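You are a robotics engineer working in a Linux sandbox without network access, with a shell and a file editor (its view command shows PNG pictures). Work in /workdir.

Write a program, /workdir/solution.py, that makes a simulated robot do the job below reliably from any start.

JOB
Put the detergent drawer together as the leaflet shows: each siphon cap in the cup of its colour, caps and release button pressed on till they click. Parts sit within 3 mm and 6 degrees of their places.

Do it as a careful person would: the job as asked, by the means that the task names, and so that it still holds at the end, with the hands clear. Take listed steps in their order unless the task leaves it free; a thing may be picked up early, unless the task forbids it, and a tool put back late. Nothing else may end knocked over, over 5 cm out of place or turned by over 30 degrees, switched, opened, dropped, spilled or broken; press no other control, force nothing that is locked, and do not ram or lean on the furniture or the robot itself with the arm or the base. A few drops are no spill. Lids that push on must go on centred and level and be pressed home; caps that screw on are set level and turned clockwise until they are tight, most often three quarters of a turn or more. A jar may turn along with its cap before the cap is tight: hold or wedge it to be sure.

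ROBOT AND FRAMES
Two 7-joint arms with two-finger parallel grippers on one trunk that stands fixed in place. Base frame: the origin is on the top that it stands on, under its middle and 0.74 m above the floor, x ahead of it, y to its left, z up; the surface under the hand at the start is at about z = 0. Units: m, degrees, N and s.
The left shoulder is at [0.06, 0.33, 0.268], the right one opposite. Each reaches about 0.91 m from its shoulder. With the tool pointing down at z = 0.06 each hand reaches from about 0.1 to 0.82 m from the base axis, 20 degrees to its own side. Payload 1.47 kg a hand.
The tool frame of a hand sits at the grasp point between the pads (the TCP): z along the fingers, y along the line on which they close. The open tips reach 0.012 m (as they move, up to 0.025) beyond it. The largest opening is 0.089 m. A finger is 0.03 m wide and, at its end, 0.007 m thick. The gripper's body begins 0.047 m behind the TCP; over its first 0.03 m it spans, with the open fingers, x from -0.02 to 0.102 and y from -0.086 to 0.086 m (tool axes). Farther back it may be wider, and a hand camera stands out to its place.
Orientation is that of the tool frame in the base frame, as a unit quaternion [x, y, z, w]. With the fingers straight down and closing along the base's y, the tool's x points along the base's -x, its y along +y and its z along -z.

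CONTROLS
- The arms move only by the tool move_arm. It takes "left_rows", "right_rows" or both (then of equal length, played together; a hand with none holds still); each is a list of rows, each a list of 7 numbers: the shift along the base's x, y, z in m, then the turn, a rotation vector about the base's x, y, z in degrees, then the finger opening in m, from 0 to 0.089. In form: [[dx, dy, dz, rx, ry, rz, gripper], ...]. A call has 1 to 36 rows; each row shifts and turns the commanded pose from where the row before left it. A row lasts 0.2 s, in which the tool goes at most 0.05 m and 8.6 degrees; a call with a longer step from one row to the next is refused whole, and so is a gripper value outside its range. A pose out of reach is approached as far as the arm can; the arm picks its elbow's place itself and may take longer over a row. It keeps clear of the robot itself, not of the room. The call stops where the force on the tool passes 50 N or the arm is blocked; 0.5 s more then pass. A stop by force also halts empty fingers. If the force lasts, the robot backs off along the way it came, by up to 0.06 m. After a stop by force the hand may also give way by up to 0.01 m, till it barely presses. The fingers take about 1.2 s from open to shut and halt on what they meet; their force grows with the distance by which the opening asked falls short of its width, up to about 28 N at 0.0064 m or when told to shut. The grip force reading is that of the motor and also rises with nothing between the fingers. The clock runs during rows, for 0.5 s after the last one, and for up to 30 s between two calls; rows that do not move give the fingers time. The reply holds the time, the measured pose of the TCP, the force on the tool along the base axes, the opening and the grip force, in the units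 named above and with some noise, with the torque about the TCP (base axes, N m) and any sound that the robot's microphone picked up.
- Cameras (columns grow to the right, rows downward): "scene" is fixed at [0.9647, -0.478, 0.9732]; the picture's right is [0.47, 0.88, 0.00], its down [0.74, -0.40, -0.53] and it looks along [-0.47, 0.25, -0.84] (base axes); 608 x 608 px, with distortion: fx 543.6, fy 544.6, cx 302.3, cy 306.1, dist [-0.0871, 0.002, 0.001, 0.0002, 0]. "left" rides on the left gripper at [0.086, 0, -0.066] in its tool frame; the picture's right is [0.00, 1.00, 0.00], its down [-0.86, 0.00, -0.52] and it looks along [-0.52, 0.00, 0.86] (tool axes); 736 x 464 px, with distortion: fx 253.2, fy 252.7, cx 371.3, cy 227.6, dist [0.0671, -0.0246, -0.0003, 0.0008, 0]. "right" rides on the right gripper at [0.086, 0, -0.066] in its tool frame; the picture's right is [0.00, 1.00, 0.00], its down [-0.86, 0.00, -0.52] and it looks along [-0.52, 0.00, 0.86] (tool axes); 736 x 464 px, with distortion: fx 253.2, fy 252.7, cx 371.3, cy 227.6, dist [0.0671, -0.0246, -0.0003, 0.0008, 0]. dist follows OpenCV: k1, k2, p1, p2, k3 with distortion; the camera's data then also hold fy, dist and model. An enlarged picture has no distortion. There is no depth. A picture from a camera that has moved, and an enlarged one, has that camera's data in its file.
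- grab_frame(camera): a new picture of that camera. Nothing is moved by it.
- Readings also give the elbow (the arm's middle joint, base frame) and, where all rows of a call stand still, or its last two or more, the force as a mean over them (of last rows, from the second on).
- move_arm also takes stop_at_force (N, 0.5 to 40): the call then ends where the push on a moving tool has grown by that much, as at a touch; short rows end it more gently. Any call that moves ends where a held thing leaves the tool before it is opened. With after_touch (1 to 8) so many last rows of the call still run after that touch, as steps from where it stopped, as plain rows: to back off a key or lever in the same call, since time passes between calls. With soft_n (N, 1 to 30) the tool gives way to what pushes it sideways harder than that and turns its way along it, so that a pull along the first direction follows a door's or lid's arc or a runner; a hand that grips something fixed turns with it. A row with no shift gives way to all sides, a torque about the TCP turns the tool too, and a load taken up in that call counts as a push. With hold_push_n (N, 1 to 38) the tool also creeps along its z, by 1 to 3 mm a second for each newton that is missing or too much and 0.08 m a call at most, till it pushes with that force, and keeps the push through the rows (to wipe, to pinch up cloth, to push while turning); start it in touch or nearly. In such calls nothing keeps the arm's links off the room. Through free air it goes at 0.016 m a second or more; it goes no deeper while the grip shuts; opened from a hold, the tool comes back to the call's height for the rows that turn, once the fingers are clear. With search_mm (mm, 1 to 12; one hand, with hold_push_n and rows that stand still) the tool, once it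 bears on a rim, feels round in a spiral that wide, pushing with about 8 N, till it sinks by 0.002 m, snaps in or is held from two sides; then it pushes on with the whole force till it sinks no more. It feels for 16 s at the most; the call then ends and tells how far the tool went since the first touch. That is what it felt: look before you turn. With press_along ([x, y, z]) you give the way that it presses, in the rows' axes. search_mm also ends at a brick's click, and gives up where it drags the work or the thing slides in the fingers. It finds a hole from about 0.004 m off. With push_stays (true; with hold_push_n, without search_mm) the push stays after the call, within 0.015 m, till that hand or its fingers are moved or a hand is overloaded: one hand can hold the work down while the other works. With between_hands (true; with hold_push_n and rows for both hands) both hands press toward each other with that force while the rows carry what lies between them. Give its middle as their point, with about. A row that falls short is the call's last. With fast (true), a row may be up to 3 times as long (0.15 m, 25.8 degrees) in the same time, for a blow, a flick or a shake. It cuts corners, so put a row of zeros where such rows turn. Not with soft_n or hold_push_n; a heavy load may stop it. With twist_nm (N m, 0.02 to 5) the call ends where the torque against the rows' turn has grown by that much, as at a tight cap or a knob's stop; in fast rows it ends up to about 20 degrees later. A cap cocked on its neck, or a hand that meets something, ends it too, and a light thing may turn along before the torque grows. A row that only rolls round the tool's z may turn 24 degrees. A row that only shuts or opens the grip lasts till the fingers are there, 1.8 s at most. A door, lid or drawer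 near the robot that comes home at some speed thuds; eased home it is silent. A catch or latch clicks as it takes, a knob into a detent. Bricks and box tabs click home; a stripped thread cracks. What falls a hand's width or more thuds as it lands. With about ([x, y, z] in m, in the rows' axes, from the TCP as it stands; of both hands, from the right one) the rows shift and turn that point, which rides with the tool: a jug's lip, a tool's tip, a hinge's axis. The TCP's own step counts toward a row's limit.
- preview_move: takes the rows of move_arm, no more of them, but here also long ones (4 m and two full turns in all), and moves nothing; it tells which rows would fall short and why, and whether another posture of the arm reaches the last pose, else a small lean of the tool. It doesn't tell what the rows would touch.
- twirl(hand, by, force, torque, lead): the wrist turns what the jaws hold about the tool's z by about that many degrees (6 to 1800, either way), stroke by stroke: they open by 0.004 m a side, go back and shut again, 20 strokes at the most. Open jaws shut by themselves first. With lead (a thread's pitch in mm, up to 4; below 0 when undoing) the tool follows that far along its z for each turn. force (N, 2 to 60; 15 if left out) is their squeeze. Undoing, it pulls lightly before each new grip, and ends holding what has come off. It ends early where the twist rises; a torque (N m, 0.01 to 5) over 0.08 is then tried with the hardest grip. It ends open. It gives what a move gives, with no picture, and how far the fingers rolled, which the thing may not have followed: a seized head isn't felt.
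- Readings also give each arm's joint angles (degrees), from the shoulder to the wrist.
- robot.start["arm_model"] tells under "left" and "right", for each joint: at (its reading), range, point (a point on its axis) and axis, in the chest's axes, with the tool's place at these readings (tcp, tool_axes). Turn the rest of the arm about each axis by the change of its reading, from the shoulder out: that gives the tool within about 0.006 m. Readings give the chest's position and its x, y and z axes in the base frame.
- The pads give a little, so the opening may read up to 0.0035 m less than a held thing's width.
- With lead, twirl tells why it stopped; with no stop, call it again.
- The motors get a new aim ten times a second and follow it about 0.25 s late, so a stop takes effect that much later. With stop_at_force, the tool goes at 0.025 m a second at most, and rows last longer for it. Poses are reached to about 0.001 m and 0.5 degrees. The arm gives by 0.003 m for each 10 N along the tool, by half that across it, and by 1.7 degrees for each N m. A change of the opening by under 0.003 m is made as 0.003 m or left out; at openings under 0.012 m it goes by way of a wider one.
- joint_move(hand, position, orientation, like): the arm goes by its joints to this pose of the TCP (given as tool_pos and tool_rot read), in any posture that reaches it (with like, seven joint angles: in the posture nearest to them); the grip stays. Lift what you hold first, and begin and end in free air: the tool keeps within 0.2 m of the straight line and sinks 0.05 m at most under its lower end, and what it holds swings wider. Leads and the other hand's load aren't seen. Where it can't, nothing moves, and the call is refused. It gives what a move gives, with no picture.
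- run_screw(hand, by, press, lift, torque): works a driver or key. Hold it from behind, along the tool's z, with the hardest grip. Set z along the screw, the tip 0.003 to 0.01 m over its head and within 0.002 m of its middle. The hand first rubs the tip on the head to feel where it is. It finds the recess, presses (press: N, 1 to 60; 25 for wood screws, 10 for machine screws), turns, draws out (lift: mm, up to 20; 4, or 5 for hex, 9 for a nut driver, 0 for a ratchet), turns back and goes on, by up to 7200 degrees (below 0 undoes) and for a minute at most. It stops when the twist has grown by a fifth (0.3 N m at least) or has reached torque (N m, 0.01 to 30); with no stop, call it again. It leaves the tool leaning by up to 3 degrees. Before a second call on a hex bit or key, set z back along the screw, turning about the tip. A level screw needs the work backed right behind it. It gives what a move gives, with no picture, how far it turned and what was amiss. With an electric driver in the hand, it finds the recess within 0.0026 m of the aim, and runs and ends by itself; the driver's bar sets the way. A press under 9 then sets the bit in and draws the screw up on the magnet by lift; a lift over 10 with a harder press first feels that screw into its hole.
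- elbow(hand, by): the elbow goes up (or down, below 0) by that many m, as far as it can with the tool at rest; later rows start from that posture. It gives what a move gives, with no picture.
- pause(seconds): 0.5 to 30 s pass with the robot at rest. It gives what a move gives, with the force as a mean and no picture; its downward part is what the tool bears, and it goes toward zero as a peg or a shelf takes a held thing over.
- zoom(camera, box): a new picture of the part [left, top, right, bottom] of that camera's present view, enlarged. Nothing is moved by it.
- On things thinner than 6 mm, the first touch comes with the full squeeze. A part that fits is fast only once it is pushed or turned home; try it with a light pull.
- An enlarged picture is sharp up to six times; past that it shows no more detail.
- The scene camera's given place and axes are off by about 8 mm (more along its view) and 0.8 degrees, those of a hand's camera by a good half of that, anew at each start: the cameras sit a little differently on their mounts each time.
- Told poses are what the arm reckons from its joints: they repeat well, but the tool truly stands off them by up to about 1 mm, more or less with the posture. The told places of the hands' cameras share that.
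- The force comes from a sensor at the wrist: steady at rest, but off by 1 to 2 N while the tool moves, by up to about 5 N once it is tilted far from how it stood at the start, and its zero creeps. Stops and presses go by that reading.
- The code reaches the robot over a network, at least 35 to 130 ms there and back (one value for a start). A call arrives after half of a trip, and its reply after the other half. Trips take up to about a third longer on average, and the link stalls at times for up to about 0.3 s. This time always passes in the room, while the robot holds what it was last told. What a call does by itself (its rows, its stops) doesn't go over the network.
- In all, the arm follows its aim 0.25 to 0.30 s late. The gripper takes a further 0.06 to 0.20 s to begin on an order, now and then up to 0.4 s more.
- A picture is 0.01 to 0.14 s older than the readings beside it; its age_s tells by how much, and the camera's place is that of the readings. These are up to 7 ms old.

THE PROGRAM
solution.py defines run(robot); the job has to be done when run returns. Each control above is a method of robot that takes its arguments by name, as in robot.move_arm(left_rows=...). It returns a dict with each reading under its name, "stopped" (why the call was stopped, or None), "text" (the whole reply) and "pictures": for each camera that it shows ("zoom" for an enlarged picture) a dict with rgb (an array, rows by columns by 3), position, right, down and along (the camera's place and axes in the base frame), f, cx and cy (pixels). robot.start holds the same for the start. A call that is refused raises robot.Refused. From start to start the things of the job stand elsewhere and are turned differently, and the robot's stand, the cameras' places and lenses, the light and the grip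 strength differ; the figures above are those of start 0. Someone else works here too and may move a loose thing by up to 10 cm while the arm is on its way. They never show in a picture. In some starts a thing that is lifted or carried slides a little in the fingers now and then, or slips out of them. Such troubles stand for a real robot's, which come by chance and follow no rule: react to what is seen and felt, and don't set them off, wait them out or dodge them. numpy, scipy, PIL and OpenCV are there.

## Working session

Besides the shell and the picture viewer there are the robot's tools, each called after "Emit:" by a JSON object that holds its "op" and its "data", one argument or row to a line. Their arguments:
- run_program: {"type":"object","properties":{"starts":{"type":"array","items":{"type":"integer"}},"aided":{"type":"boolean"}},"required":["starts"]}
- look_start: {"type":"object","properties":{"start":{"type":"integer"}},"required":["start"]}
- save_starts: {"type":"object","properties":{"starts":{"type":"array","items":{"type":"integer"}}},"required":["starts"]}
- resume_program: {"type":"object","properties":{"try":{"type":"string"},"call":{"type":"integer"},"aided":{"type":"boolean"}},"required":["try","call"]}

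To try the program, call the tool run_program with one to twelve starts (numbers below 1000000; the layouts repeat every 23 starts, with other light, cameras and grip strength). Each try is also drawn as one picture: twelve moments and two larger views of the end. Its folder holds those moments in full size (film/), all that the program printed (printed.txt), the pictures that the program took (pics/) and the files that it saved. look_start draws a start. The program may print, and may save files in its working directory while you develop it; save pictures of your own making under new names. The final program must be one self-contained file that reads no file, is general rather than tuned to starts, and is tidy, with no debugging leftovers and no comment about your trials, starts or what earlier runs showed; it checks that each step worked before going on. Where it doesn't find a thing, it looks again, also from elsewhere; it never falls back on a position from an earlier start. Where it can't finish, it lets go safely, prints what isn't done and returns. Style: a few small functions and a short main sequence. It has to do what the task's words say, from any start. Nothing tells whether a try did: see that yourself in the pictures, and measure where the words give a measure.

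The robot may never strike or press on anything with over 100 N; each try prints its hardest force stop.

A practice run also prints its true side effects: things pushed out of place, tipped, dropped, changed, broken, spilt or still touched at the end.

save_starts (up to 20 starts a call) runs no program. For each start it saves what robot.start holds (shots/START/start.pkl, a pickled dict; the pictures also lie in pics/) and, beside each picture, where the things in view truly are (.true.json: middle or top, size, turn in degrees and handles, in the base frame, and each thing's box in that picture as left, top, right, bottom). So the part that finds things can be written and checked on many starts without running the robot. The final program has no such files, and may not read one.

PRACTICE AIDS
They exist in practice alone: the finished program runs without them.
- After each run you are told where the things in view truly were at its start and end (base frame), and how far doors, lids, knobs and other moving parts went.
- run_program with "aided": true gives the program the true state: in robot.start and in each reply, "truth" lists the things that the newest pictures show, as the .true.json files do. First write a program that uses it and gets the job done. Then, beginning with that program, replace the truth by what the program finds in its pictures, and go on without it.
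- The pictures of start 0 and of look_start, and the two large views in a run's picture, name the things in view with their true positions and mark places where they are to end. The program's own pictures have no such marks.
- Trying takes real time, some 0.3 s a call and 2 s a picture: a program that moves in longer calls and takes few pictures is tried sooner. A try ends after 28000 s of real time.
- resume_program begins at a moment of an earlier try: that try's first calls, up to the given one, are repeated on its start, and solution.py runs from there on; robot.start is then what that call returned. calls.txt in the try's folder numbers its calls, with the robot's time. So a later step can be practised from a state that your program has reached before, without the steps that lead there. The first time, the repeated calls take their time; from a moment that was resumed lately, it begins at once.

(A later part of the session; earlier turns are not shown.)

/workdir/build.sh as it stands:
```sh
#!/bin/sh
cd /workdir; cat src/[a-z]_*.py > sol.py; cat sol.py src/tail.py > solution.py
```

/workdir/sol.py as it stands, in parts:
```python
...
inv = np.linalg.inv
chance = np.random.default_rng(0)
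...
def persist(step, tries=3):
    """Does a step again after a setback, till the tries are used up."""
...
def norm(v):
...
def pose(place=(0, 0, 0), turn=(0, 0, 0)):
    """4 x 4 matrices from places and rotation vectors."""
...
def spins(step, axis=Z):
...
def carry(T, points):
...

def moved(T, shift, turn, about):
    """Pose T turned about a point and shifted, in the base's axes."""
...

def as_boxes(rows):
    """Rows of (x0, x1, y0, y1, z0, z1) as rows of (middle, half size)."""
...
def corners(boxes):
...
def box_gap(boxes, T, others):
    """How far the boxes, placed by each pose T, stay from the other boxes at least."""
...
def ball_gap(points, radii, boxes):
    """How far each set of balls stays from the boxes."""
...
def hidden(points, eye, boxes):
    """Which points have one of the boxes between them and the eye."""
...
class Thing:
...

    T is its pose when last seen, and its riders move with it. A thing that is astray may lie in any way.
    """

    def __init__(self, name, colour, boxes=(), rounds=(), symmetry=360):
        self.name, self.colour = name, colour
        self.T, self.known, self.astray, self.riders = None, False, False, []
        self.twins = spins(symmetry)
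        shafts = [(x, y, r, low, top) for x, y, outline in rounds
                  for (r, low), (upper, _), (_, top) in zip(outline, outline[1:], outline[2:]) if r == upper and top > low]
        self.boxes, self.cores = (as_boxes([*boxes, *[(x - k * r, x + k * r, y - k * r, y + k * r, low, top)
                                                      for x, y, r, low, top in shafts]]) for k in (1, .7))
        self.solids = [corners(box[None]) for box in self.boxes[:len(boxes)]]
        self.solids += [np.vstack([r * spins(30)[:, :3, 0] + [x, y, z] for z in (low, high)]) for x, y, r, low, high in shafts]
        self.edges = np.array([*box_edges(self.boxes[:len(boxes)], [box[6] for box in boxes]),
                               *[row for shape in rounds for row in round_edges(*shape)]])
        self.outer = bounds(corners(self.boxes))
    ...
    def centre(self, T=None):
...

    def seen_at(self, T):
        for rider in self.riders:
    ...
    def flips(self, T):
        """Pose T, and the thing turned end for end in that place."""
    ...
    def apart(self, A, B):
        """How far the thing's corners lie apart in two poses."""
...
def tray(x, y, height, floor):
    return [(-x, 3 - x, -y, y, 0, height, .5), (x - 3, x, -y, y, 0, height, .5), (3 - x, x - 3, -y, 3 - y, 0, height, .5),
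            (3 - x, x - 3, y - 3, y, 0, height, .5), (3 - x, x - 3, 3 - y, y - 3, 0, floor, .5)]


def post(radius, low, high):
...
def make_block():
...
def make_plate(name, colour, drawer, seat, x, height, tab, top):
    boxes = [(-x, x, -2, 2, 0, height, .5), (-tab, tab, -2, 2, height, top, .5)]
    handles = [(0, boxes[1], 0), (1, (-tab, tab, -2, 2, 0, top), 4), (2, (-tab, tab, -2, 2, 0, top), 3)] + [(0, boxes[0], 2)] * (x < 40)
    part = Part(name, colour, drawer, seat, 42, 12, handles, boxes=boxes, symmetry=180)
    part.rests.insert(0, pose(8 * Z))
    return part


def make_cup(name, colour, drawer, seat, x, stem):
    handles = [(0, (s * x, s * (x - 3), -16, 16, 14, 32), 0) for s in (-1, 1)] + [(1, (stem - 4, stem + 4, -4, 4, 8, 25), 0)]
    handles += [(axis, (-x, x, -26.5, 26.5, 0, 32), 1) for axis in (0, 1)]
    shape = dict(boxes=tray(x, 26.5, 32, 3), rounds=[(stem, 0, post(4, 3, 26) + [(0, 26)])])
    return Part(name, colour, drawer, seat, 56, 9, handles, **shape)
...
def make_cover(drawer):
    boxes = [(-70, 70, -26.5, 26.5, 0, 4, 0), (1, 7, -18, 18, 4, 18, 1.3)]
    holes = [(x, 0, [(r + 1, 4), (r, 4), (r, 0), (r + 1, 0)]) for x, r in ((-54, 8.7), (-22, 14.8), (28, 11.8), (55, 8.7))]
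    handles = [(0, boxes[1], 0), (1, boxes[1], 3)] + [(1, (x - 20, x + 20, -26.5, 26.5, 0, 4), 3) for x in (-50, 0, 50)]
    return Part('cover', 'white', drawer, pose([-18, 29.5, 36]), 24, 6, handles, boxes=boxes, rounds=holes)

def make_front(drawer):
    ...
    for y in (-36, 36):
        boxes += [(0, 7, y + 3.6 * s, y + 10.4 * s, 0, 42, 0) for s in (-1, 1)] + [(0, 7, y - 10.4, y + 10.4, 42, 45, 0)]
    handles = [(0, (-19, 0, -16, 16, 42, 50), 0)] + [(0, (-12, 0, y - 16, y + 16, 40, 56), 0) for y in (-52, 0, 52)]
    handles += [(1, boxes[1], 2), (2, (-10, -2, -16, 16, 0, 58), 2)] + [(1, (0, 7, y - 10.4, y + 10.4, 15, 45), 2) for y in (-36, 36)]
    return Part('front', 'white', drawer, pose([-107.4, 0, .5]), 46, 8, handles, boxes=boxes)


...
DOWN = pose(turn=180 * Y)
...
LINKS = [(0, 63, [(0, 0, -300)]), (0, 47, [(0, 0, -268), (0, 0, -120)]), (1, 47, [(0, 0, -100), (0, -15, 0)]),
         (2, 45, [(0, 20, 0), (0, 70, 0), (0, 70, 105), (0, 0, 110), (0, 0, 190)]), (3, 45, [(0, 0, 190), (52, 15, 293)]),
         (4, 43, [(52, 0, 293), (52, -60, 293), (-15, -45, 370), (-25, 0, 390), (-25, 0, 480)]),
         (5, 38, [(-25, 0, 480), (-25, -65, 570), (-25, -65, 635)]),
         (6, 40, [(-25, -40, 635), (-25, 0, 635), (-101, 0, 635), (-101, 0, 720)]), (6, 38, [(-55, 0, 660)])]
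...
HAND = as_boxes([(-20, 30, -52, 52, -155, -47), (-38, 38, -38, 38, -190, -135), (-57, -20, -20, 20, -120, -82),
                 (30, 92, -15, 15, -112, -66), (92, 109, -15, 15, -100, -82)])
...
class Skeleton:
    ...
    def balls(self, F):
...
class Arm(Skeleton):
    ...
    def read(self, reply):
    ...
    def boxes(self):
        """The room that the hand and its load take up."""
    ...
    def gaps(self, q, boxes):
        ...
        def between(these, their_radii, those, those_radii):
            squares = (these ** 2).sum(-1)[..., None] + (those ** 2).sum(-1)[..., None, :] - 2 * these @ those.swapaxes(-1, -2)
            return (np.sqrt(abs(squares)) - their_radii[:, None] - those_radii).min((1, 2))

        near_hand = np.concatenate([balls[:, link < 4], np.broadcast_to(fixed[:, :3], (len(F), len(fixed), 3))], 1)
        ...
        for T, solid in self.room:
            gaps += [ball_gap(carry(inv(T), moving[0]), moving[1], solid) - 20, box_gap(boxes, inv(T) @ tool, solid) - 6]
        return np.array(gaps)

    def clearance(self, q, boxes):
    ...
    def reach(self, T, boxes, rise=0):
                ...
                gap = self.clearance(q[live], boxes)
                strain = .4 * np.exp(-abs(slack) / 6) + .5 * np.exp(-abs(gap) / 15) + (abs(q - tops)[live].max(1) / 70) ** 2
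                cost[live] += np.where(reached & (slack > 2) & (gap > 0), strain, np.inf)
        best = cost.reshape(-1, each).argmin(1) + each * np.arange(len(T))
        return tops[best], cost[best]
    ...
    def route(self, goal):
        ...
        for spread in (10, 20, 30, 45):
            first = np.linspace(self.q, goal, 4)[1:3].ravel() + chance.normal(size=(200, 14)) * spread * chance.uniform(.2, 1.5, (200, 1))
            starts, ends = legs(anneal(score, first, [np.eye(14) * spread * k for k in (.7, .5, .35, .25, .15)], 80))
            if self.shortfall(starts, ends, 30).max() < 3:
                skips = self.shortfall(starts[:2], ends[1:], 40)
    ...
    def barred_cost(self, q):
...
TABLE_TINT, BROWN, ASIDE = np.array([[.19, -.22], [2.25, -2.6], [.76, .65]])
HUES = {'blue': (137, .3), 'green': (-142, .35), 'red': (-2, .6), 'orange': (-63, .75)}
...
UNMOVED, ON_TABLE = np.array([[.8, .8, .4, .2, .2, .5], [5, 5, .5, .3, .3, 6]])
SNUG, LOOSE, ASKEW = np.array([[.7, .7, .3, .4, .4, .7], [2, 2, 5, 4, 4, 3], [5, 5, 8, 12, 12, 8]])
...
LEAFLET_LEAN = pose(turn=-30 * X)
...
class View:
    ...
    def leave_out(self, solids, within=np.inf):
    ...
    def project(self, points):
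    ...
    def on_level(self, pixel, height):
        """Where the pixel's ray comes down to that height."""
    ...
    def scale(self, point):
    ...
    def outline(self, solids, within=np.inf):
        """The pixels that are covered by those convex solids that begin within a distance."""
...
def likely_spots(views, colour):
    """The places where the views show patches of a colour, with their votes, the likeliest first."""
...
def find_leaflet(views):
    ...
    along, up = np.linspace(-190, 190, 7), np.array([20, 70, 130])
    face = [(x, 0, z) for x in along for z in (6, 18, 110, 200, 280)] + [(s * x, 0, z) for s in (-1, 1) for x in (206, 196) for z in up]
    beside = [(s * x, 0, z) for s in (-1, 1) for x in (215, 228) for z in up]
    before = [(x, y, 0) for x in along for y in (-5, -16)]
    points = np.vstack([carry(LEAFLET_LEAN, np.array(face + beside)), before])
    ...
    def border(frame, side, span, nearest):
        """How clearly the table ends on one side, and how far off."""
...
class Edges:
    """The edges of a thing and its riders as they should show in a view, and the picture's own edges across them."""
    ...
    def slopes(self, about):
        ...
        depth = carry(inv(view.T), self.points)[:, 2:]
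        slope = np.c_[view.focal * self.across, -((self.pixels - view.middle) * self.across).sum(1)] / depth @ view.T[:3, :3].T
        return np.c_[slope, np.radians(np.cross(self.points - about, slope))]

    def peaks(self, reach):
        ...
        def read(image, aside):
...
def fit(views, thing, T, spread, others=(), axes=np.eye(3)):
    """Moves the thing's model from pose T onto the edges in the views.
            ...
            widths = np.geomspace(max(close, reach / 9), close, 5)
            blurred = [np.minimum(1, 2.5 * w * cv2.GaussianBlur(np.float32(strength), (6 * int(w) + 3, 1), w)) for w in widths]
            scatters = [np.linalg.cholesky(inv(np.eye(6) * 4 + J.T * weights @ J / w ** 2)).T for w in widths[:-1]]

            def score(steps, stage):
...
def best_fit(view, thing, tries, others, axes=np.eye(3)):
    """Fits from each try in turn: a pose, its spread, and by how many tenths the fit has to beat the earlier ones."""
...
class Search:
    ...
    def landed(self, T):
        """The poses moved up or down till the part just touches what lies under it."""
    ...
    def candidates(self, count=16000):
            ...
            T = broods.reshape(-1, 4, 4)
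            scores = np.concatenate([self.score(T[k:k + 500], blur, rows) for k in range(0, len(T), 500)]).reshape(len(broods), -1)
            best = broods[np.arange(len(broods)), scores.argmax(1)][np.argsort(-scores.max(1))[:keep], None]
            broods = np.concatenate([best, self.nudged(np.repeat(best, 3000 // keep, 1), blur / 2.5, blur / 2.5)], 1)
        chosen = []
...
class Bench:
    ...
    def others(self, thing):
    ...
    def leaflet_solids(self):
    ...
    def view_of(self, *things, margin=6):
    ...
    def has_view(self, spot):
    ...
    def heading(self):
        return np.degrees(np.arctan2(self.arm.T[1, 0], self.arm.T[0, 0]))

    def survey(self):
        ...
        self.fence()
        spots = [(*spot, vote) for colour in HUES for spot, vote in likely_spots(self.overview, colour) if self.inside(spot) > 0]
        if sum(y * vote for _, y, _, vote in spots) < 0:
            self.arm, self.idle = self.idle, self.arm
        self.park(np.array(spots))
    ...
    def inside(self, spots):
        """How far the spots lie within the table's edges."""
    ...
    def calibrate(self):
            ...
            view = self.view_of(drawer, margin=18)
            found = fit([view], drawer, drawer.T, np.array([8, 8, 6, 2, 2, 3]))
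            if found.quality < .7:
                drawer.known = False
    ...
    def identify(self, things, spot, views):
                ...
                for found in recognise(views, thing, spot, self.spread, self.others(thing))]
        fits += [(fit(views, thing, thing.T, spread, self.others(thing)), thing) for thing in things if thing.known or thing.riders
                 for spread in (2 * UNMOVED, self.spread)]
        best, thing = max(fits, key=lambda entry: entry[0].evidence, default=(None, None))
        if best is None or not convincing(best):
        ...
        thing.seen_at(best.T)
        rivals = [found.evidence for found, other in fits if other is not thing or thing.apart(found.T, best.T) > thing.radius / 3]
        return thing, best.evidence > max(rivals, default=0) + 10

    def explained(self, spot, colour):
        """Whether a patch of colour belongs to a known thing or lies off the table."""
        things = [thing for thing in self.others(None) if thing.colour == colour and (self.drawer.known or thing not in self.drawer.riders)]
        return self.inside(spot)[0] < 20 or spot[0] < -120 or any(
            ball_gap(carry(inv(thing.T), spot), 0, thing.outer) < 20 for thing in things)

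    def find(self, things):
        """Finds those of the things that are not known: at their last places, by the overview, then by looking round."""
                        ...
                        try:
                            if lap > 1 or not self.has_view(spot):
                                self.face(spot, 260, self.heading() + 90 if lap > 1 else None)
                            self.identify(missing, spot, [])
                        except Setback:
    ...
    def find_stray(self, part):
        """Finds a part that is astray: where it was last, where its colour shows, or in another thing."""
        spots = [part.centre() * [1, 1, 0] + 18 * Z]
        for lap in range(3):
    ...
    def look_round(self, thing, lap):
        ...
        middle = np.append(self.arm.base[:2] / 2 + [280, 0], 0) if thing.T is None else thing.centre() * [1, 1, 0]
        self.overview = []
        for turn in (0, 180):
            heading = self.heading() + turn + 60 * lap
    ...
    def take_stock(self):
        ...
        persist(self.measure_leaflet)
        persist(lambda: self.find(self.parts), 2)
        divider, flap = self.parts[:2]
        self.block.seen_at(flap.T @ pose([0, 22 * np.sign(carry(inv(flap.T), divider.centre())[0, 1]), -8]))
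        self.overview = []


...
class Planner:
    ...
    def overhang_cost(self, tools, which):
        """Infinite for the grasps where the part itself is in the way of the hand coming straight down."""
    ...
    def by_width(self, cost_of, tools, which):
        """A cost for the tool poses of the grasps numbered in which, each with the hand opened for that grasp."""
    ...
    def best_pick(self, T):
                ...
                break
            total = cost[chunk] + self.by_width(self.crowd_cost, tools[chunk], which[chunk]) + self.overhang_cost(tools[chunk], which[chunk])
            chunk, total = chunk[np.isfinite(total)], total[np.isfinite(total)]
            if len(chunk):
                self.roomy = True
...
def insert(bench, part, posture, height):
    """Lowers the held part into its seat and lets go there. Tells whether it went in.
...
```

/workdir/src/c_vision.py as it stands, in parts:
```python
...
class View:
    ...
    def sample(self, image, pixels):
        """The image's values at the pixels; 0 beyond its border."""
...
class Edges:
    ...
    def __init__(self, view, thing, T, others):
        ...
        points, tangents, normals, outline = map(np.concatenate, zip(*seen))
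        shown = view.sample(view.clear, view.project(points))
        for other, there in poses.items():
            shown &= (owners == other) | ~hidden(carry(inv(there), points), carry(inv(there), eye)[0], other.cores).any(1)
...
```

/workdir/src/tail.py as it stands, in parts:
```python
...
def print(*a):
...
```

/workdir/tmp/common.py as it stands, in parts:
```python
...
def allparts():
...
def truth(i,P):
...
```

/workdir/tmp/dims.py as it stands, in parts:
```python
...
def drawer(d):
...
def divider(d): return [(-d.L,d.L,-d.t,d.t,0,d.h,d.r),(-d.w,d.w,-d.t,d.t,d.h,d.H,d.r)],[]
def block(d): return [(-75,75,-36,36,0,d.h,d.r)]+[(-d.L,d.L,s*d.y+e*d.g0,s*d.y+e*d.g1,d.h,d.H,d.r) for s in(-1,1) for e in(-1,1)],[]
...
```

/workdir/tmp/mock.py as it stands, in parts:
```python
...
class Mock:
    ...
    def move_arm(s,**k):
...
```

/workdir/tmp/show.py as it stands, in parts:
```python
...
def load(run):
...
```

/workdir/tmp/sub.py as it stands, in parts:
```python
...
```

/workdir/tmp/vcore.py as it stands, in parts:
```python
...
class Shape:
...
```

```bash
cd /workdir; cat > tmp/e.py <<'E'
from sub import *
def lines(f, edits):
    L = open(f).read().split('\n')
    for k in sorted(edits, key=lambda k: -(k if isinstance(k, int) else k[0])):
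        a, b = (k, k) if isinstance(k, int) else k
        L[a - 1:b] = edits[k].strip('\n').split('\n')
    open(f, 'w').write('\n'.join(L))
lines(A, {
113: '''
    reach = (boxes[:, 1] @ abs(own @ axes))[:, :, None] + (others[:, 1] @ abs(axes))[:, None]
    return (apart - reach).max(3).min((1, 2))''',
(168, 173): '''
        shafts = [(x, y, r, low, top) for x, y, outline in rounds
                  for (r, low), (upper, _), (_, top) in zip(outline, outline[1:], outline[2:])
                  if r == upper and top > low]
        self.boxes, self.cores = (as_boxes([*boxes, *[(x - k * r, x + k * r, y - k * r, y + k * r, low, top)
                                                      for x, y, r, low, top in shafts]]) for k in (1, .7))
        self.solids = [corners(box[None]) for box in self.boxes[:len(boxes)]]
        self.solids += [np.vstack([r * spins(30)[:, :3, 0] + [x, y, z] for z in ends]) for x, y, r, *ends in shafts]''',
209: '''
        turns = [0 * Z, 180 * X, 180 * Y, 180 * Z][:4 if len(self.twins) == 1 else 2]
        return T @ pose(self.middle, turns) @ pose(-self.middle)''',
225: '''
        crease = (np.maximum(*facing) < -.1) & (number > -2) & (radius < 2)
        return points + radius[:, None] * normals, normals, outline, outline | crease''',
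(231, 232): '''
        foreign = self.edges[:, 13:] != np.arange(len(self.cores))
        shown &= ~(hidden(points + .2 * normals, eye, self.cores) & foreign).any(1)
        R = T[:3, :3].T
        return carry(T, points[shown]), self.edges[shown, 3:6] @ R, normals[shown] @ R, outline[shown]''',
244: '''
        self.host, self.seat, self.entry, self.drop = host, seat, entry, drop
        self.handles, self.clicks = handles, clicks''',
(265, 266): '''
    return [(-x, 3 - x, -y, y, 0, height, .5), (x - 3, x, -y, y, 0, height, .5),
            (3 - x, x - 3, -y, 3 - y, 0, height, .5), (3 - x, x - 3, y - 3, y, 0, height, .5),
            (3 - x, x - 3, 3 - y, y - 3, 0, floor, .5)]''',
291: '''
    handles = [(0, boxes[1], 0), (1, (-tab, tab, -2, 2, 0, top), 4), (2, (-tab, tab, -2, 2, 0, top), 3)]
    handles += [(0, boxes[0], 2)] if x < 40 else []''',
298: '''
    handles = [(0, (s * x, s * (x - 3), -16, 16, 14, 32), 0) for s in (-1, 1)]
    handles += [(1, (stem - 4, stem + 4, -4, 4, 8, 25), 0)]''',
313: '''
    holes = [(x, 0, [(r + 1, 4), (r, 4), (r, 0), (r + 1, 0)])
             for x, r in ((-54, 8.7), (-22, 14.8), (28, 11.8), (55, 8.7))]''',
321: '''
        boxes += [(0, 7, y + 3.6 * s, y + 10.4 * s, 0, 42, 0) for s in (-1, 1)]
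        boxes += [(0, 7, y - 10.4, y + 10.4, 42, 45, 0)]''',
323: '''
    handles += [(1, boxes[1], 2), (2, (-10, -2, -16, 16, 0, 58), 2)]
    handles += [(1, (0, 7, y - 10.4, y + 10.4, 15, 45), 2) for y in (-36, 36)]''',
})
lines(B, {
16: '''
         (2, 45, [(0, 20, 0), (0, 70, 0), (0, 70, 105), (0, 0, 110), (0, 0, 190)]),
         (3, 45, [(0, 0, 190), (52, 15, 293)]),''',
47: '''
    fingers = as_boxes([(-x, x, s * a, s * b, low, high) for x, a, b, low, high in finger for s in (-1, 1)])
    return np.vstack([fingers, HAND])''',
73: '''
            B[..., i] = A[..., i] * cos[:, k] + A[..., j] * sin[:, k]
            B[..., j] = A[..., j] * cos[:, k] - A[..., i] * sin[:, k]''',
135: '''
        row = np.r_[shift / count / 1000, turn / count, self.opening / 1000]
        return {f'{self.side}_rows': [row.tolist()] * count}''',
(159, 160): '''
        rows = np.array([[*step[:3] / 1000, *step[3:], self.opening / 1000] for step in np.diff(path, axis=0)])
        self.read(self.robot.move_arm(**{f'{self.side}_rows': rows.tolist()}, hold_push_n=push, press_along=[0, 0, -1]))''',
187: '''
        """How much more than their safe distances the arm and the hand keep: from the robot, then from the room."""''',
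193: '''
            squares = (these ** 2).sum(-1)[..., None] + (those ** 2).sum(-1)[..., None, :]
            squares -= 2 * these @ those.swapaxes(-1, -2)''',
202: '''
            gaps += [ball_gap(carry(inv(T), moving[0]), moving[1], solid) - 20,
                     box_gap(boxes, inv(T) @ tool, solid) - 6]''',
209: '''
        """For each tool pose: the best posture, at least rise higher, to come straight down from; and its cost."""''',
(214, 215): '''
        cost = way.max(1) / 250 + (way[:, 4] / 130) ** 2 + (tops[:, 2] / 120) ** 2 + 6 * (tops[:, 5] < 0)
        cost = np.where(reached, cost + self.barred_cost(tops), np.inf)''',
224: '''
                strain = .4 * np.exp(-abs(slack) / 6) + .5 * np.exp(-abs(gap) / 15)
                strain += (abs(q - tops)[live].max(1) / 70) ** 2''',
254: '''
            first = np.linspace(self.q, goal, 4)[1:3].ravel()
            first = first + chance.normal(size=(200, 14)) * spread * chance.uniform(.2, 1.5, (200, 1))''',
(262, 264): '''
        """Goes some way through the joints toward a posture. Tells whether it is there, and whether the robot balked.

        The joints that twist the arm take short strides, as the robot may choose another posture after a long one.''',
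(271, 274): '''
            bulge = norm(places - np.linspace(places[0], places[-1], 9)).max()
            if bulge < 130 and places[:, 2].min() > places[[0, -1], 2].min() - 30:
                try:
                    self.read(self.robot.joint_move(
                        hand=self.side, position=((places[-1] - self.bias) / 1000).tolist(), like=way[-1].tolist(),
                        orientation=Rotation.from_matrix(tools[-1, :3, :3]).as_quat().tolist()))''',
})
lines(C, {
11: '''
GRIPPED, SLID = np.array([[1, .7, .4, 1, 2, 1], [1, .7, 3, 1, 2, 1]])
SHIFTED, SWUNG = np.array([[5, 1.5, 6, 3, 10, 3], [10, 2, 10, 4, 25, 4]])''',
61: '''
                pixels = self.project(np.vstack([points[ahead], *cuts]))
                cv2.fillConvexPoly(mask, cv2.convexHull(pixels.astype('i4')), 1)''',
71: '''
                grey = (lit > 50) & (chroma @ BROWN > -.9) & (abs(chroma @ ASIDE) < .12)
                share = np.clip(1.25 - chroma @ BROWN / .7, 0, 1) * grey''',
84: '''
            area = stats[label, 4] / self.scale(place) ** 2
            if (700 if colour == 'white' else 80) < area < 40000 and norm(place[:2]) < 1150:''',
115: '''
        parents = best[chance.integers(len(best), size=count)]
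        rows = np.vstack([best, parents + chance.normal(size=(count, len(scatter))) @ scatter])''',
122: '''
    face = [(x, 0, z) for x in along for z in (6, 18, 110, 200, 280)]
    face += [(s * x, 0, z) for s in (-1, 1) for x in (206, 196) for z in up]''',
153: '''
    sides = (90, 250, 400), (-90, 250, 400), (180, 650, 250), (0, 650, 150)
    left, right, front, back = (border(frame, *side)[1] for side in sides)''',
(179, 181): '''
        pattern = np.float32(shape / shape.sum() + inner / inner.sum() - 2 * outer / outer.sum()) / 4
        _, score, _, at = cv2.minMaxLoc(cv2.matchTemplate(signs, pattern, cv2.TM_CCORR))
        place = view.on_level(pixel + (np.array(at) + half - span) / shrink, centre[2])
        found.append((score, pose(place - centre) @ spin @ rest))''',
185: '''
        good = score > max(.2, found[0][0] - .15)
        if good and len(chosen) < 12 and all(thing.apart(T, old) > .45 * thing.radius for old in chosen):''',
196: '''
        poses = {other: other.T for other in others} | {thing: T}
        poses |= {rider: T @ inv(thing.T) @ rider.T for rider in thing.riders}''',
202: '''
            covered = hidden(carry(inv(there), points), carry(inv(there), eye)[0], other.cores).any(1)
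            shown &= (owners == other) | ~covered''',
216: '''
        slope = np.c_[view.focal * self.across, -((self.pixels - view.middle) * self.across).sum(1)]
        slope = slope / depth @ view.T[:3, :3].T''',
225: '''
            pixels = np.float32(line + aside * self.along[:, None])
            return cv2.remap(image, pixels, None, cv2.INTER_LINEAR, borderMode=cv2.BORDER_REPLICATE)''',
257: '''
            blurred = [np.minimum(1, 2.5 * w * cv2.GaussianBlur(np.float32(strength), (6 * int(w) + 3, 1), w))
                       for w in widths]''',
301: '''
    """Looks for a part that may lie in any way on or in the known things, by the edges that they do not explain."""''',
(307, 308): '''
        solids = [carry(other.T, solid) for other in others for solid in other.solids]
        for solid in sorted(solids, key=lambda solid: solid[:, 2].max()):
            hull = cv2.convexHull(np.int32((solid[:, :2] - self.origin) * 8))
            cv2.fillConvexPoly(self.ground, hull, solid[:, 2].max(), shift=3)''',
(320, 322): '''
        levels = []
        for share in np.arange(.01, 64 / eye[2], .005):
            toward_eye = np.c_[(1 - share) * np.eye(2), share * (eye[:2] - self.origin)]
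            heights = cv2.warpAffine(ground, toward_eye, ground.shape, flags=cv2.WARP_INVERSE_MAP)
            levels.append((heights - share * eye[2]) / (1 - share))
        return np.max(levels, 0)''',
325: '''
        """For eight directions: how far each pixel is from an unexplained edge of the part's colour running so."""''',
331: '''
        near = [other for other in self.others if norm(other.centre() - self.spot) < 300]
        known = [Edges(view, other, other.T, self.others) for other in near]''',
337: '''
                ends = np.int32(ends[abs(edges.along @ [x, y]) > .9] + .5)
                cv2.polylines(explained, list(ends), False, 1, int(scale) + 2)''',
(348, 351): '''
        """The poses changed at random by about a shift, and by a turn that moves the part's ends about so far."""
        middle, half = self.part.outer[0]
        turns = chance.normal(size=T.shape[:-2] + (3,)) * np.degrees(turn / np.sqrt(half @ half - half ** 2))
        return self.landed(pose(chance.normal(size=turns.shape) * shift) @ T @ pose(middle, turns) @ pose(-middle))''',
371: '''
        rests = np.array([pose(), *part.rests])
        T = pose(turn=chance.uniform(0, 360, (count, 1)) * Z) @ rests[chance.integers(len(rests), size=count)]''',
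380: '''
            scores = np.concatenate([self.score(T[k:k + 500], blur, rows) for k in range(0, len(T), 500)])
            scores = scores.reshape(len(broods), -1)''',
(383, 385): '''
        chosen, marks = [], part.middle + [0 * Z, 9 * Z]
        for T in best[:, 0]:
            if len(chosen) < 5 and all(norm(carry(T - old, marks)).max() > 4 for old in chosen):''',
397: '''
    flipped = [fit(views, part, T, LOOSE, others) for T in part.flips(best.T)]
    return max(best, *flipped, key=lambda found: found.evidence)''',
})
lines(D, {
25: '''
        wedge = [(x, y, z) for x in (-218, 218) for y, z in ((-6, 0), (150, 275), (215, 0))]
        return [carry(self.leaflet, np.array(wedge))]''',
44: '''
        leaflet = [] if with_leaflet else self.leaflet_solids()
        view.leave_out(arm.solids(.7)[:-3] + arm.other.solids(6) + leaflet, within)''',
48: '''
        points = [carry(thing.T, corners(thing.outer + [0 * Z, [margin] * 3])) for thing in things]
        return self.view(np.vstack(points), with_leaflet=True)''',
114: '''
        spots = [(*spot, vote) for colour in HUES for spot, vote in likely_spots(self.overview, colour)
                 if self.inside(spot) > 0]''',
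137: '''
        view, spread = self.view(with_leaflet=True), ON_TABLE * [2, 2, 1, 1, 1, .5]
        found = fit([view], board, self.leaflet @ LEAFLET_LEAN, spread, self.others(None))''',
145: '''
        places = pose(idle.base) @ spins(30)[:, None] @ pose([[250, 0, 380], [350, 0, 380]])
        tools = (places[:, :, None] @ spins(90) @ DOWN).reshape(-1, 4, 4)''',
150: '''
        distances = norm(balls[:, :, None, :2] - spots[:, :2]).min(1)
        cost += np.exp((400 - distances) / 100) @ spots[:, 3] / spots[:, 3].mean()''',
(174, 177): '''
            misses = [(carry(told @ pose(x[:3], x[3:6]), seen) - placed).ravel() for told, seen in sightings]
            return np.concatenate([*misses, x[:3] / 10, x[3:6], x[8:9] * 3])

        x = least_squares(errors, [0] * 6 + [*drawer.T[:2, 3], 0, heading_of(drawer.T)]).x''',
(193, 194): '''
        fits += [(fit(views, thing, thing.T, spread, self.others(thing)), thing) for thing in things
                 if thing.known or thing.riders for spread in (2 * UNMOVED, self.spread)]''',
199: '''
        rivals = [found.evidence for found, other in fits
                  if other is not thing or thing.apart(found.T, best.T) > thing.radius / 3]''',
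204: '''
        things = [thing for thing in self.others(None)
                  if thing.colour == colour and (self.drawer.known or thing not in self.drawer.riders)]''',
209: '''
        """Finds those of the things that are not known: where they were, by the overview, then by looking round."""''',
(212, 213): '''
                last = [thing.spot() for thing in things if thing.colour == colour and thing.T is not None]
                spots = self.unexplained(colour)''',
253: '''
            spots = self.unexplained(part.colour)[:2]''',
270: '''
        """Makes sure of a thing's pose from close by, and from other sides if in doubt. True if the hand stayed."""''',
285: '''
        tries = [(thing.T, spread, 1) for spread in spreads]
        found = best_fit(view or self.view_of(thing), thing, tries, self.others(thing))''',
297: '''
        """Measures how the part sits in the fingers, where it may have slid or swung. Tells whether it was seen."""''',
})
sub(D, "    def find(self, things):", '''    def unexplained(self, colour):
        return [spot for spot, _ in likely_spots(self.overview, colour) if not self.explained(spot, colour)]

    def find(self, things):''')
sub(D, "spots = [part.centre() * [1, 1, 0] + 18 * Z]", "spots = [part.spot()]")
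sub(D, "        return np.degrees(np.arctan2(self.arm.T[1, 0], self.arm.T[0, 0]))", "        return heading_of(self.arm.T)")
sub(A, "def moved(T, shift", '''def heading_of(T):
    return np.degrees(np.arctan2(T[1, 0], T[0, 0]))


def moved(T, shift''')
sub(A, "    def seen_at(self, T):", '''    def spot(self):
        """The place to look at for the thing, if it now rests on the table."""
        return self.centre() * [1, 1, 0] + 18 * Z

    def seen_at(self, T):''')
lines(E, {
23: '''
        on_pad = (abs(local[..., 0]) < 15.5) & (abs(local[..., 2] - tip + 19) < 18.5)
        area = on_pad.mean(1) * 4 * face[face > 0].prod()''',
26: '''
        off_middle = abs(aside) / 40 + norm((middle - part.middle)[:2]) / 50
        cost = extra + 12 / np.sqrt(area + .1) + 90 / depth ** 2 + off_middle''',
112: '''
        """The tool poses of the grasps with a finite cost, for all twins of the part's pose T; and their numbers."""''',
152: '''
            total = cost[chunk] + self.by_width(self.crowd_cost, tools[chunk], which[chunk])
            total += self.overhang_cost(tools[chunk], which[chunk])''',
185: '''
        on_top = np.array([Z] if part.clicks else [Z, Z + .7 * Y, Z - .7 * Y])
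        tops = (part.boxes[:, 0] + part.boxes[:, 1] * on_top[:, None]).reshape(-1, 3)''',
202: '''
        stretch = np.maximum(0, abs(norm(spots - bench.arm.base) - 400) - 80)
        score = np.minimum(room, self.part.radius + 80) - stretch / 2''',
210: '''
        """For the part as it is held: the posture over a good place to put it, and its first and last pose there."""''',
})
lines(F, {10: '''
    """Brings the hand over the part and makes sure of its pose. Returns the grasp's number and the tool's pose."""'''})
E
python3 tmp/e.py; ./build.sh; awk 'length>120' sol.py; python3 -c "import sol"; diff -r src src_bak_031 | grep '^>' | awk 'length<=122' | cut -c1-150
```

```text
>             (3 - x, x - 3, y - 3, y, 0, height, .5), (3 - x, x - 3, 3 - y, y - 3, 0, floor, .5)]
>         rows = [[*step[:3] / 1000, *step[3:], self.opening / 1000] for step in np.diff(path, axis=0)]
>         cost += self.barred_cost(tops)
>         _, score, _, at = cv2.minMaxLoc(match)
>                   for t in np.arange(.01, 64 / eye[2], .005))
>         return np.max([(heights - t * eye[2]) / (1 - t) for t, heights in nearer], 0)
>         half = self.part.outer[0, 1]
>         chosen = []
>         return np.degrees(np.arctan2(self.arm.T[1, 0], self.arm.T[0, 0]))
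>                                    x[:3] / 10, x[3:6], x[8:9] * 3])
>                  for spread in (2 * UNMOVED, self.spread)]
>                 spots = [spot for spot, _ in likely_spots(self.overview, colour) if not self.explained(spot, colour)]
>         spots = [part.centre() * [1, 1, 0] + 18 * Z]
```

```bash
cd /workdir; cat > tmp/e.py <<'E'
from sub import *
sub(A, """    T is its pose when last seen, and its riders move with it. A thing that is astray may lie in any way.
""", """    T is its pose when last seen, and its riders move with it. A thing that is astray may lie in any way. Up to the
    height sunk it may be hidden by a holder that has not been found yet.
""")
sub(A, "self.T, self.known, self.astray, self.riders = None, False, False, []", "self.T, self.known, self.astray, self.riders, self.sunk = None, False, False, [], -np.inf")
sub(A, "    part.rests.insert(0, pose(8 * Z))\n", "    part.rests.insert(0, pose(8 * Z))\n    part.sunk = 20\n")
sub(C, "shown = view.sample(view.clear, view.project(points))\n", "shown = view.sample(view.clear, view.project(points)) & (points[:, 2] > thing.sunk)\n")
sub(D, "        self.overview = []\n", "        self.overview = []\n") if 0 else None
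s=open(D).read(); assert s.endswith("        self.overview = []\n")
open(D,'w').write(s[:-len("        self.overview = []\n")]+"        self.overview, divider.sunk, flap.sunk = [], -np.inf, -np.inf\n")
E
python3 tmp/e.py; ./build.sh; cat tmp/common.py | head -30
cat > tmp/sunk.py <<'E'
from show import *
for d in sorted(glob.glob('runs/03[01]*')):
    d,F=load(d[5:]);P=allparts();out=[]
    for name in ('divider','flap'):
        first=next(k for k,f in enumerate(F['fits']) if 'block' in f['others'])
        pics={}
        for f in F['fits'][:first]:
            if f['name']==name: pics.setdefault(f['pic'],[]).append(f)
        for n,fs in pics.items():
            v=get_view(d,F,n);res=[]
            for sunk in (-np.inf,20):
                t,o=context(fs[0],P);t.sunk=sunk
                b=max((fit([v],t,f['T0'],f['spread'],o) for f in fs),key=lambda x:x.evidence)
                err=norm((t.centre(b.T)-1000*np.array(v.truth[name]['centre']))[:2]) if name in v.truth else 999
                res.append(f'q{b.quality:.2f} e{b.evidence:.0f} d{err:.0f}')
            out.append(f'{name[0]}{n}: '+' > '.join(res))
    print(d[-3:],' | '.join(out),flush=True)
E
python3 tmp/sunk.py
```

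```text
import sys,pickle,glob,time,os; sys.path[:0]=['/workdir','/workdir/tmp']
import sol
from sol import *; from layouts import things; from mont import mont
np.set_printoptions(precision=2,suppress=True,linewidth=200)
NAMES={'detergent drawer':'drawer','drawer divider':'divider','liquid flap':'flap','softener cup':'blue cup','bleach cup':'green cup','cup cover':'cover','drawer front':'front','blue siphon cap':'blue cap','green siphon cap':'green cap','release button':'button','leaflet':'leaflet','slotted block':'block'}
def allparts():
    d=make_drawer(); return {p.name:p for p in make_parts(d)+[d,make_block()]}
def true_pose(n,t,P):
    c=np.array(t['centre'])*1000;R=pose(turn=t['yaw']*Z)
    if n=='leaflet': return pose(c*[1,1,0])@R@pose(-98*Y)
    if n=='flap': R=R@pose(turn=90*Z)
    if t['tilt']>45: R=R@pose(turn=180*Z)@pose(turn=90*Y)
    return pose(c)@R@pose(-P[n].middle)
def truth(i,P):
    out={}
    for k in (i%23,i%23+23,i%23+46):
        try: T=things(k)
        except FileNotFoundError: continue
        for n,t in T.items(): out[NAMES[n]]=true_pose(NAMES[n],t,P)
    if i%23==6: out['button']=true_pose('button',dict(centre=[.082,.614,.009],yaw=150,tilt=90),P)
    return out
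def overlay(v,thing,T,im=None,col=(255,0,255),others=()):
    im=np.ascontiguousarray(v.rgb.astype('u1')) if im is None else im
    e=Edges(v,thing,T,others)
    for p in e.pixels: cv2.circle(im,tuple(np.int32(p*8)),6,col,-1,cv2.LINE_AA,3)
    return im
def robot_screens(read,cam=None):
    out=[];ball=unit(np.vstack([CORNERS,np.eye(3),-np.eye(3)]))*1.2
    B=[b for r,p in MAST for b in beads(r,p)]
    for h in('left','right'):
200 d16: q0.93 e373 d2 > q0.99 e236 d1 | f19: q0.90 e119 d2 > q0.93 e77 d2
201 d15: q0.35 e-165 d422 > q0.38 e-84 d425 | d16: q0.49 e-11 d601 > q0.66 e76 d611 | d17: q0.74 e257 d2 > q0.98 e328 d2 | f18: q0.75 e98 d2 > q0.98 e129 d2
202 d14: q0.87 e507 d1 > q0.94 e396 d1 | f17: q0.73 e84 d2 > q0.94 e109 d2
203 d19: q0.51 e9 d574 > q0.69 e72 d546 | d20: q0.43 e-78 d715 > q0.46 e-29 d716 | d21: q0.95 e379 d2 > q0.99 e233 d2 | f22: q0.81 e91 d1 > q0.88 e67 d1
204 d16: q0.98 e508 d2 > q0.97 e319 d2 | f19: q0.74 e89 d2 > q0.97 e115 d2
205 d14: q0.31 e-224 d489 > q0.40 e-70 d478 | d15: q0.75 e268 d3 > q0.99 e338 d3 | f18: q0.70 e81 d3 > q0.90 e107 d3
206 d14: q0.51 e17 d534 > q0.40 e-66 d499 | d15: q0.55 e31 d640 > q0.55 e21 d645 | d16: q0.78 e301 d1 > q0.98 e334 d1 | f17: q0.74 e91 d2 > q0.96 e118 d2
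207 d14: q0.44 e-69 d671 > q0.32 e-123 d686 | d15: q0.53 e33 d747 > q0.44 e-43 d748 | d16: q0.86 e288 d4 > q0.95 e201 d2 | f17: q0.85 e93 d1 > q0.97 e73 d1
208 d17: q0.96 e383 d5 > q1.00 e227 d1 | f20: q0.61 e41 d2 > q0.77 e68 d2 | f29: q0.74 e70 d1 > q0.87 e62 d1
209 d14: q0.60 e62 d519 > q0.88 e119 d522 | d15: q0.74 e253 d2 > q0.97 e317 d2 | f17: q0.74 e90 d2 > q0.94 e109 d2
210 d14: q0.42 e-77 d616 > q0.58 e33 d639 | d15: q0.38 e-129 d596 > q0.39 e-73 d595 | d16: q0.76 e273 d1 > q0.93 e291 d1 | f17: q0.67 e70 d1 > q0.91 e114 d1
211 d15: q0.78 e294 d2 > q0.97 e321 d2 | f18: q0.94 e130 d2 > q0.94 e77 d2
212 d15: q0.63 e92 d406 > q0.58 e36 d349 | d16: q0.79 e316 d2 > q0.98 e333 d2 | f18: q0.74 e90 d2 > q1.00 e133 d2
213 d15: q0.58 e77 d529 > q0.44 e-36 d527 | d16: q0.47 e-32 d504 > q0.20 e-196 d517 | d17: q0.77 e278 d1 > q0.98 e326 d1 | f18: q0.72 e86 d1 > q0.92 e114 d1
214 d15: q0.40 e-98 d342 > q0.17 e-208 d377 | d16: q0.48 e-26 d501 > q0.52 e13 d489 | d17: q0.94 e326 d7 > q0.92 e169 d2 | f18: q0.62 e48 d1 > q0.86 e92 d1
215 d14: q0.43 e-71 d475 > q0.45 e-38 d475 | d15: q0.91 e353 d2 > q0.95 e215 d2 | f17: q0.88 e112 d2 > q0.96 e81 d2
216 d14: q0.75 e256 d4 > q0.99 e328 d4 | f17: q0.78 e105 d4 > q0.89 e100 d4
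217 d14: q0.47 e-29 d514 > q0.34 e-104 d496 | d15: q0.95 e379 d7 > q0.95 e204 d6 | f17: q0.68 e65 d2 > q0.93 e109 d2
218 d14: q0.39 e-77 d470 > q0.76 e94 d460 | d15: q0.79 e308 d3 > q0.97 e317 d3 | f17: q0.76 e96 d2 > q0.99 e118 d2
219 d14: q0.43 e-84 d485 > q0.00 e-1000 d494 | d15: q1.00 e439 d2 > q1.00 e246 d2 | f17: q0.86 e134 d2 > q0.92 e104 d2
220 d14: q0.49 e-12 d517 > q0.63 e63 d508 | d15: q0.50 e-4 d436 > q0.45 e-33 d428 | d16: q0.78 e299 d3 > q0.99 e332 d3 | f17: q0.57 e26 d5 > q0.59 e22 d5 | f26: q0.60 e36 d3 > q0.71 e50 d5 | f30: q0.51 e2 d5 > q0.81 e77 d3 | f34: q0.60 e35 d3 > q0.82 e82 d3 | f38: q0.80 e112 d3 > q1.00 e122 d3
221 d14: q0.85 e412 d3 > q0.99 e373 d3 | f17: q0.78 e102 d2 > q0.98 e122 d2
222 d14: q0.45 e-57 d527 > q0.59 e39 d553 | d15: q0.46 e-38 d632 > q0.53 e20 d641 | d16: q1.00 e424 d1 > q1.00 e235 d1 | f17: q0.79 e107 d1 > q0.93 e109 d1
229 d15: q0.37 e-139 d672 > q0.47 e-22 d651 | d16: q0.51 e10 d532 > q0.72 e83 d511 | d17: q0.77 e283 d1 > q0.98 e331 d1 | f18: q0.78 e114 d1 > q0.95 e125 d1
```

```bash
cd /workdir; cat > tmp/e.py <<'E'
from sub import *
sub(A, "    part.sunk = 20\n", "")
sub(D, "        self.overview, divider.sunk, flap.sunk = [], -np.inf, -np.inf\n", "        self.overview, flap.sunk = [], -np.inf\n")
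sub(D, """        persist(lambda: self.find(self.parts), 2)
        divider, flap = self.parts[:2]
""", """        divider, flap = self.parts[:2]
        flap.sunk = self.block.outer[0, :, 2].sum()
        persist(lambda: self.find(self.parts), 2)
""")
sub(D, """                            if lap > 1 or not self.has_view(spot):
                                self.face(spot, 260, self.heading() + 90 if lap > 1 else None)
""", """                            if lap or not self.has_view(spot):
                                self.face(spot, 260 - 30 * lap, chance.uniform(0, 360) if lap else None)
""")
E
python3 tmp/e.py; ./build.sh; python3 -c "
import sol; print(sol.make_block().outer[0,:,2].sum())"; grep -n "views of the drawer disagree" runs/03*/log.txt | cut -c1-100
```

```text
20.0
runs/030_start203/log.txt:40:[  22    37  147] PRINT the views of the drawer disagree
```

```bash
cd /workdir; W=190 tmp/lg 030_start203 12 34
```

```text
[12 18 76] joint_move r dq1.0 q[31 -46 -18 127 -13 97 -73] -> p [311.3 -332.2 380.2] F [-0.1 0. -0.1] w88.9 g0.0 
[12 18 76] CALIBRATE
[12 18 76] FACE [388.6 216.8 18.] 260
[13 20 82] joint_move l dq0.3 q[19 -25 0 133 0 72 -26] -> p [389.7 216.4 277.4] F [0.2 -0.2 0.5] w88.9 g0.0 
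[13 20 82] IDENTIFY ['drawer'] [388.6 216.8 18.]
[14 20 85] rec drawer q0.94 e1687 c[396.7 210.5 28.2] yaw55.6 z[-0.01, 0.01, 1.0] ERR[3.7 -2.5 5.2] yaw56.0 tilt0
[14 20 85] FACE [396.7 210.5 28.2] 170 44.8
[15 24 95] joint_move l dq1.9 q[17 -20 2 142 1 58 64] -> p [397.5 209.4 196.2] F [-0.1 0.2 -0.2] w88.9 g0.0 
[16 24 99] fit drawer q0.89 e1344 c[393.8 218.5 27.9] yaw55.6 z[-0.0, -0.01, 1.0] d[-2.9 8.1 -0.3] r[0.8 0.4 -0.1] ERR[0.8 5.5 4.9] yaw56.0 tilt0
[16 24 99] FACE [396.7 210.5 28.2] 170 134.8
[17 27 108] joint_move l dq3.6 q[14 -20 6 142 2 58 153] -> p [397.9 210.3 196.8] F [0. 0.6 0.4] w88.9 g0.1 
[18 27 111] fit drawer q0.70 e811 c[384.6 216.4 29.1] yaw55.5 z[-0.04, 0.03, 1.0] d[-12.1 5.9 0.9] r[-1. -1.8 -0.1] ERR[-8.4 3.4 6.1] yaw56.0 tilt0
[18 27 111] FACE [396.7 210.5 28.2] 170 224.8
[19 34 132] joint_move l dq1.0 q[20 -20 -1 142 0 58 -115] -> p [398.1 210.1 197.5] F [0.1 0.4 0.1] w88.9 g0.1 
[20 34 136] fit drawer q0.92 e1432 c[388.9 207.6 28.4] yaw55.6 z[0.0, 0.01, 1.0] d[-7.8 -2.9 0.2] r[0.2 0.7 -0.1] ERR[-4.1 -5.4 5.4] yaw56.0 tilt0
[20 34 136] FACE [396.7 210.5 28.2] 170 314.8
[21 37 144] joint_move l dq2.5 q[17 -19 2 142 1 58 -26] -> p [398.2 210.7 197.2] F [0.1 0.2 0.2] w88.9 g0.0 
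[22 37 147] fit drawer q0.96 e1840 c[396.6 210.6 27.9] yaw55.6 z[-0.0, 0.01, 1.0] d[-0.1 0.1 -0.4] r[0.1 0.2 0.] ERR[3.6 -2.4 4.9] yaw56.0 tilt0
[22 37 147] PRINT the views of the drawer disagree
[22 37 147] CALIBRATE
[22 37 147] IDENTIFY ['drawer'] [396.7 210.5 18.]
[23 37 151] rec drawer q0.96 e1879 c[396.7 210.6 27.9] yaw55.6 z[-0.01, 0.01, 1.0] ERR[3.7 -2.4 4.9] yaw56.0 tilt0
[23 37 151] FACE [396.7 210.6 27.9] 170 45.0
[24 41 159] joint_move l dq1.1 q[16 -20 3 142 1 58 64] -> p [397.7 210.2 196.8] F [0.1 -0.1 0.2] w88.9 g0.0 
[25 41 163] fit drawer q0.89 e1345 c[393.8 218.3 28.2] yaw55.6 z[-0.0, -0.01, 1.0] d[-2.9 7.7 0.3] r[0.7 0.2 -0.] ERR[0.8 5.3 5.2] yaw56.0 tilt0
[25 41 163] FACE [396.7 210.6 27.9] 170 135.0
[26 44 172] joint_move l dq1.0 q[15 -20 4 142 2 58 153] -> p [397.8 210.6 196.8] F [0.2 0.4 0.3] w88.9 g0.0 
[27 44 175] fit drawer q0.93 e1746 c[386.1 215.9 27.8] yaw55.6 z[0.01, -0.01, 1.0] d[-10.6 5.3 -0.1] r[0.8 0.7 -0.] ERR[-6.9 2.9 4.8] yaw56.0 tilt0
[27 44 175] FACE [396.7 210.6 27.9] 170 225.0
[28 51 193] joint_move l dq0.9 q[20 -20 -1 142 0 58 -115] -> p [397.5 209.8 197.] F [-0.1 0.1 0.] w88.9 g0.1 
[29 51 198] fit drawer q0.93 e1468 c[388.8 207.7 28.3] yaw55.6 z[0.0, 0.01, 1.0] d[-7.9 -2.9 0.4] r[0. 0.6 -0.1] ERR[-4.2 -5.3 5.3] yaw56.0 tilt0
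[29 51 198] FACE [396.7 210.6 27.9] 170 315.0
[30 54 206] joint_move l dq0.6 q[19 -20 1 142 0 58 -26] -> p [397.5 210.5 197.2] F [-0.1 0.4 0.1] w88.9 g0.0 
[31 54 209] fit drawer q0.96 e1838 c[396.5 210.6 28.] yaw55.6 z[-0.0, 0.01, 1.0] d[-0.2 -0. 0.] r[-0. 0.1 -0.] ERR[3.5 -2.4 5.] yaw56.0 tilt0
[31 54 209] mount [1.9, 0.34, 6.81] [-0.41, 0.01, -0.04] [393.2 216. 0.]
[31 54 209] MEASURE_LEAFLET
[31 54 209] FACE [397.9 117.9 0.] 300
[32 57 215] joint_move l dq1.3 q[31 -15 1 121 0 74 -13] -> p [398.8 118.6 298.8] F [0.2 0.2 0.] w88.9 g0.0 
[33 57 219] fit leaflet q1.00 e523 c[487.9 39.8 132.6] yaw-134.2 z[0.35, -0.35, 0.87] d[5.9 3.5 1.] r[-0.2 -0.3 -0.1] ERR[-17.1 15.8 -0.4] yaw-134.0 tilt0
[33 57 219] FENCE
[33 57 219] -> [433.4 93.2 0.5] -134.22322558083746
[33 57 219] FACE [383.9 577.6 18.] 260
[34 60 227] joint_move l dq1.2 q[-1 -16 -32 123 -9 71 -29] -> p [385.6 577.1 276.8] F [-0.2 0.3 0.3] w88.9 g0.1 
[34 60 227] IDENTIFY ['divider', 'cover', 'front'] [383.9 577.6 18.]
```

```bash
cd /workdir; cat > tmp/e.py <<'E'
from sub import *
sub(D, "            found = fit([view], drawer, drawer.T, np.array([8, 8, 6, 2, 2, 3]))\n", "            found = best_fit(view, drawer, [(drawer.T, np.array([8, 8, 6, 2, 2, 3]), 0)] * 3, [])\n")
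E
python3 tmp/e.py; ./build.sh; python3 -c "import solution"; rm -f log.txt
```

```text
(no output)
```

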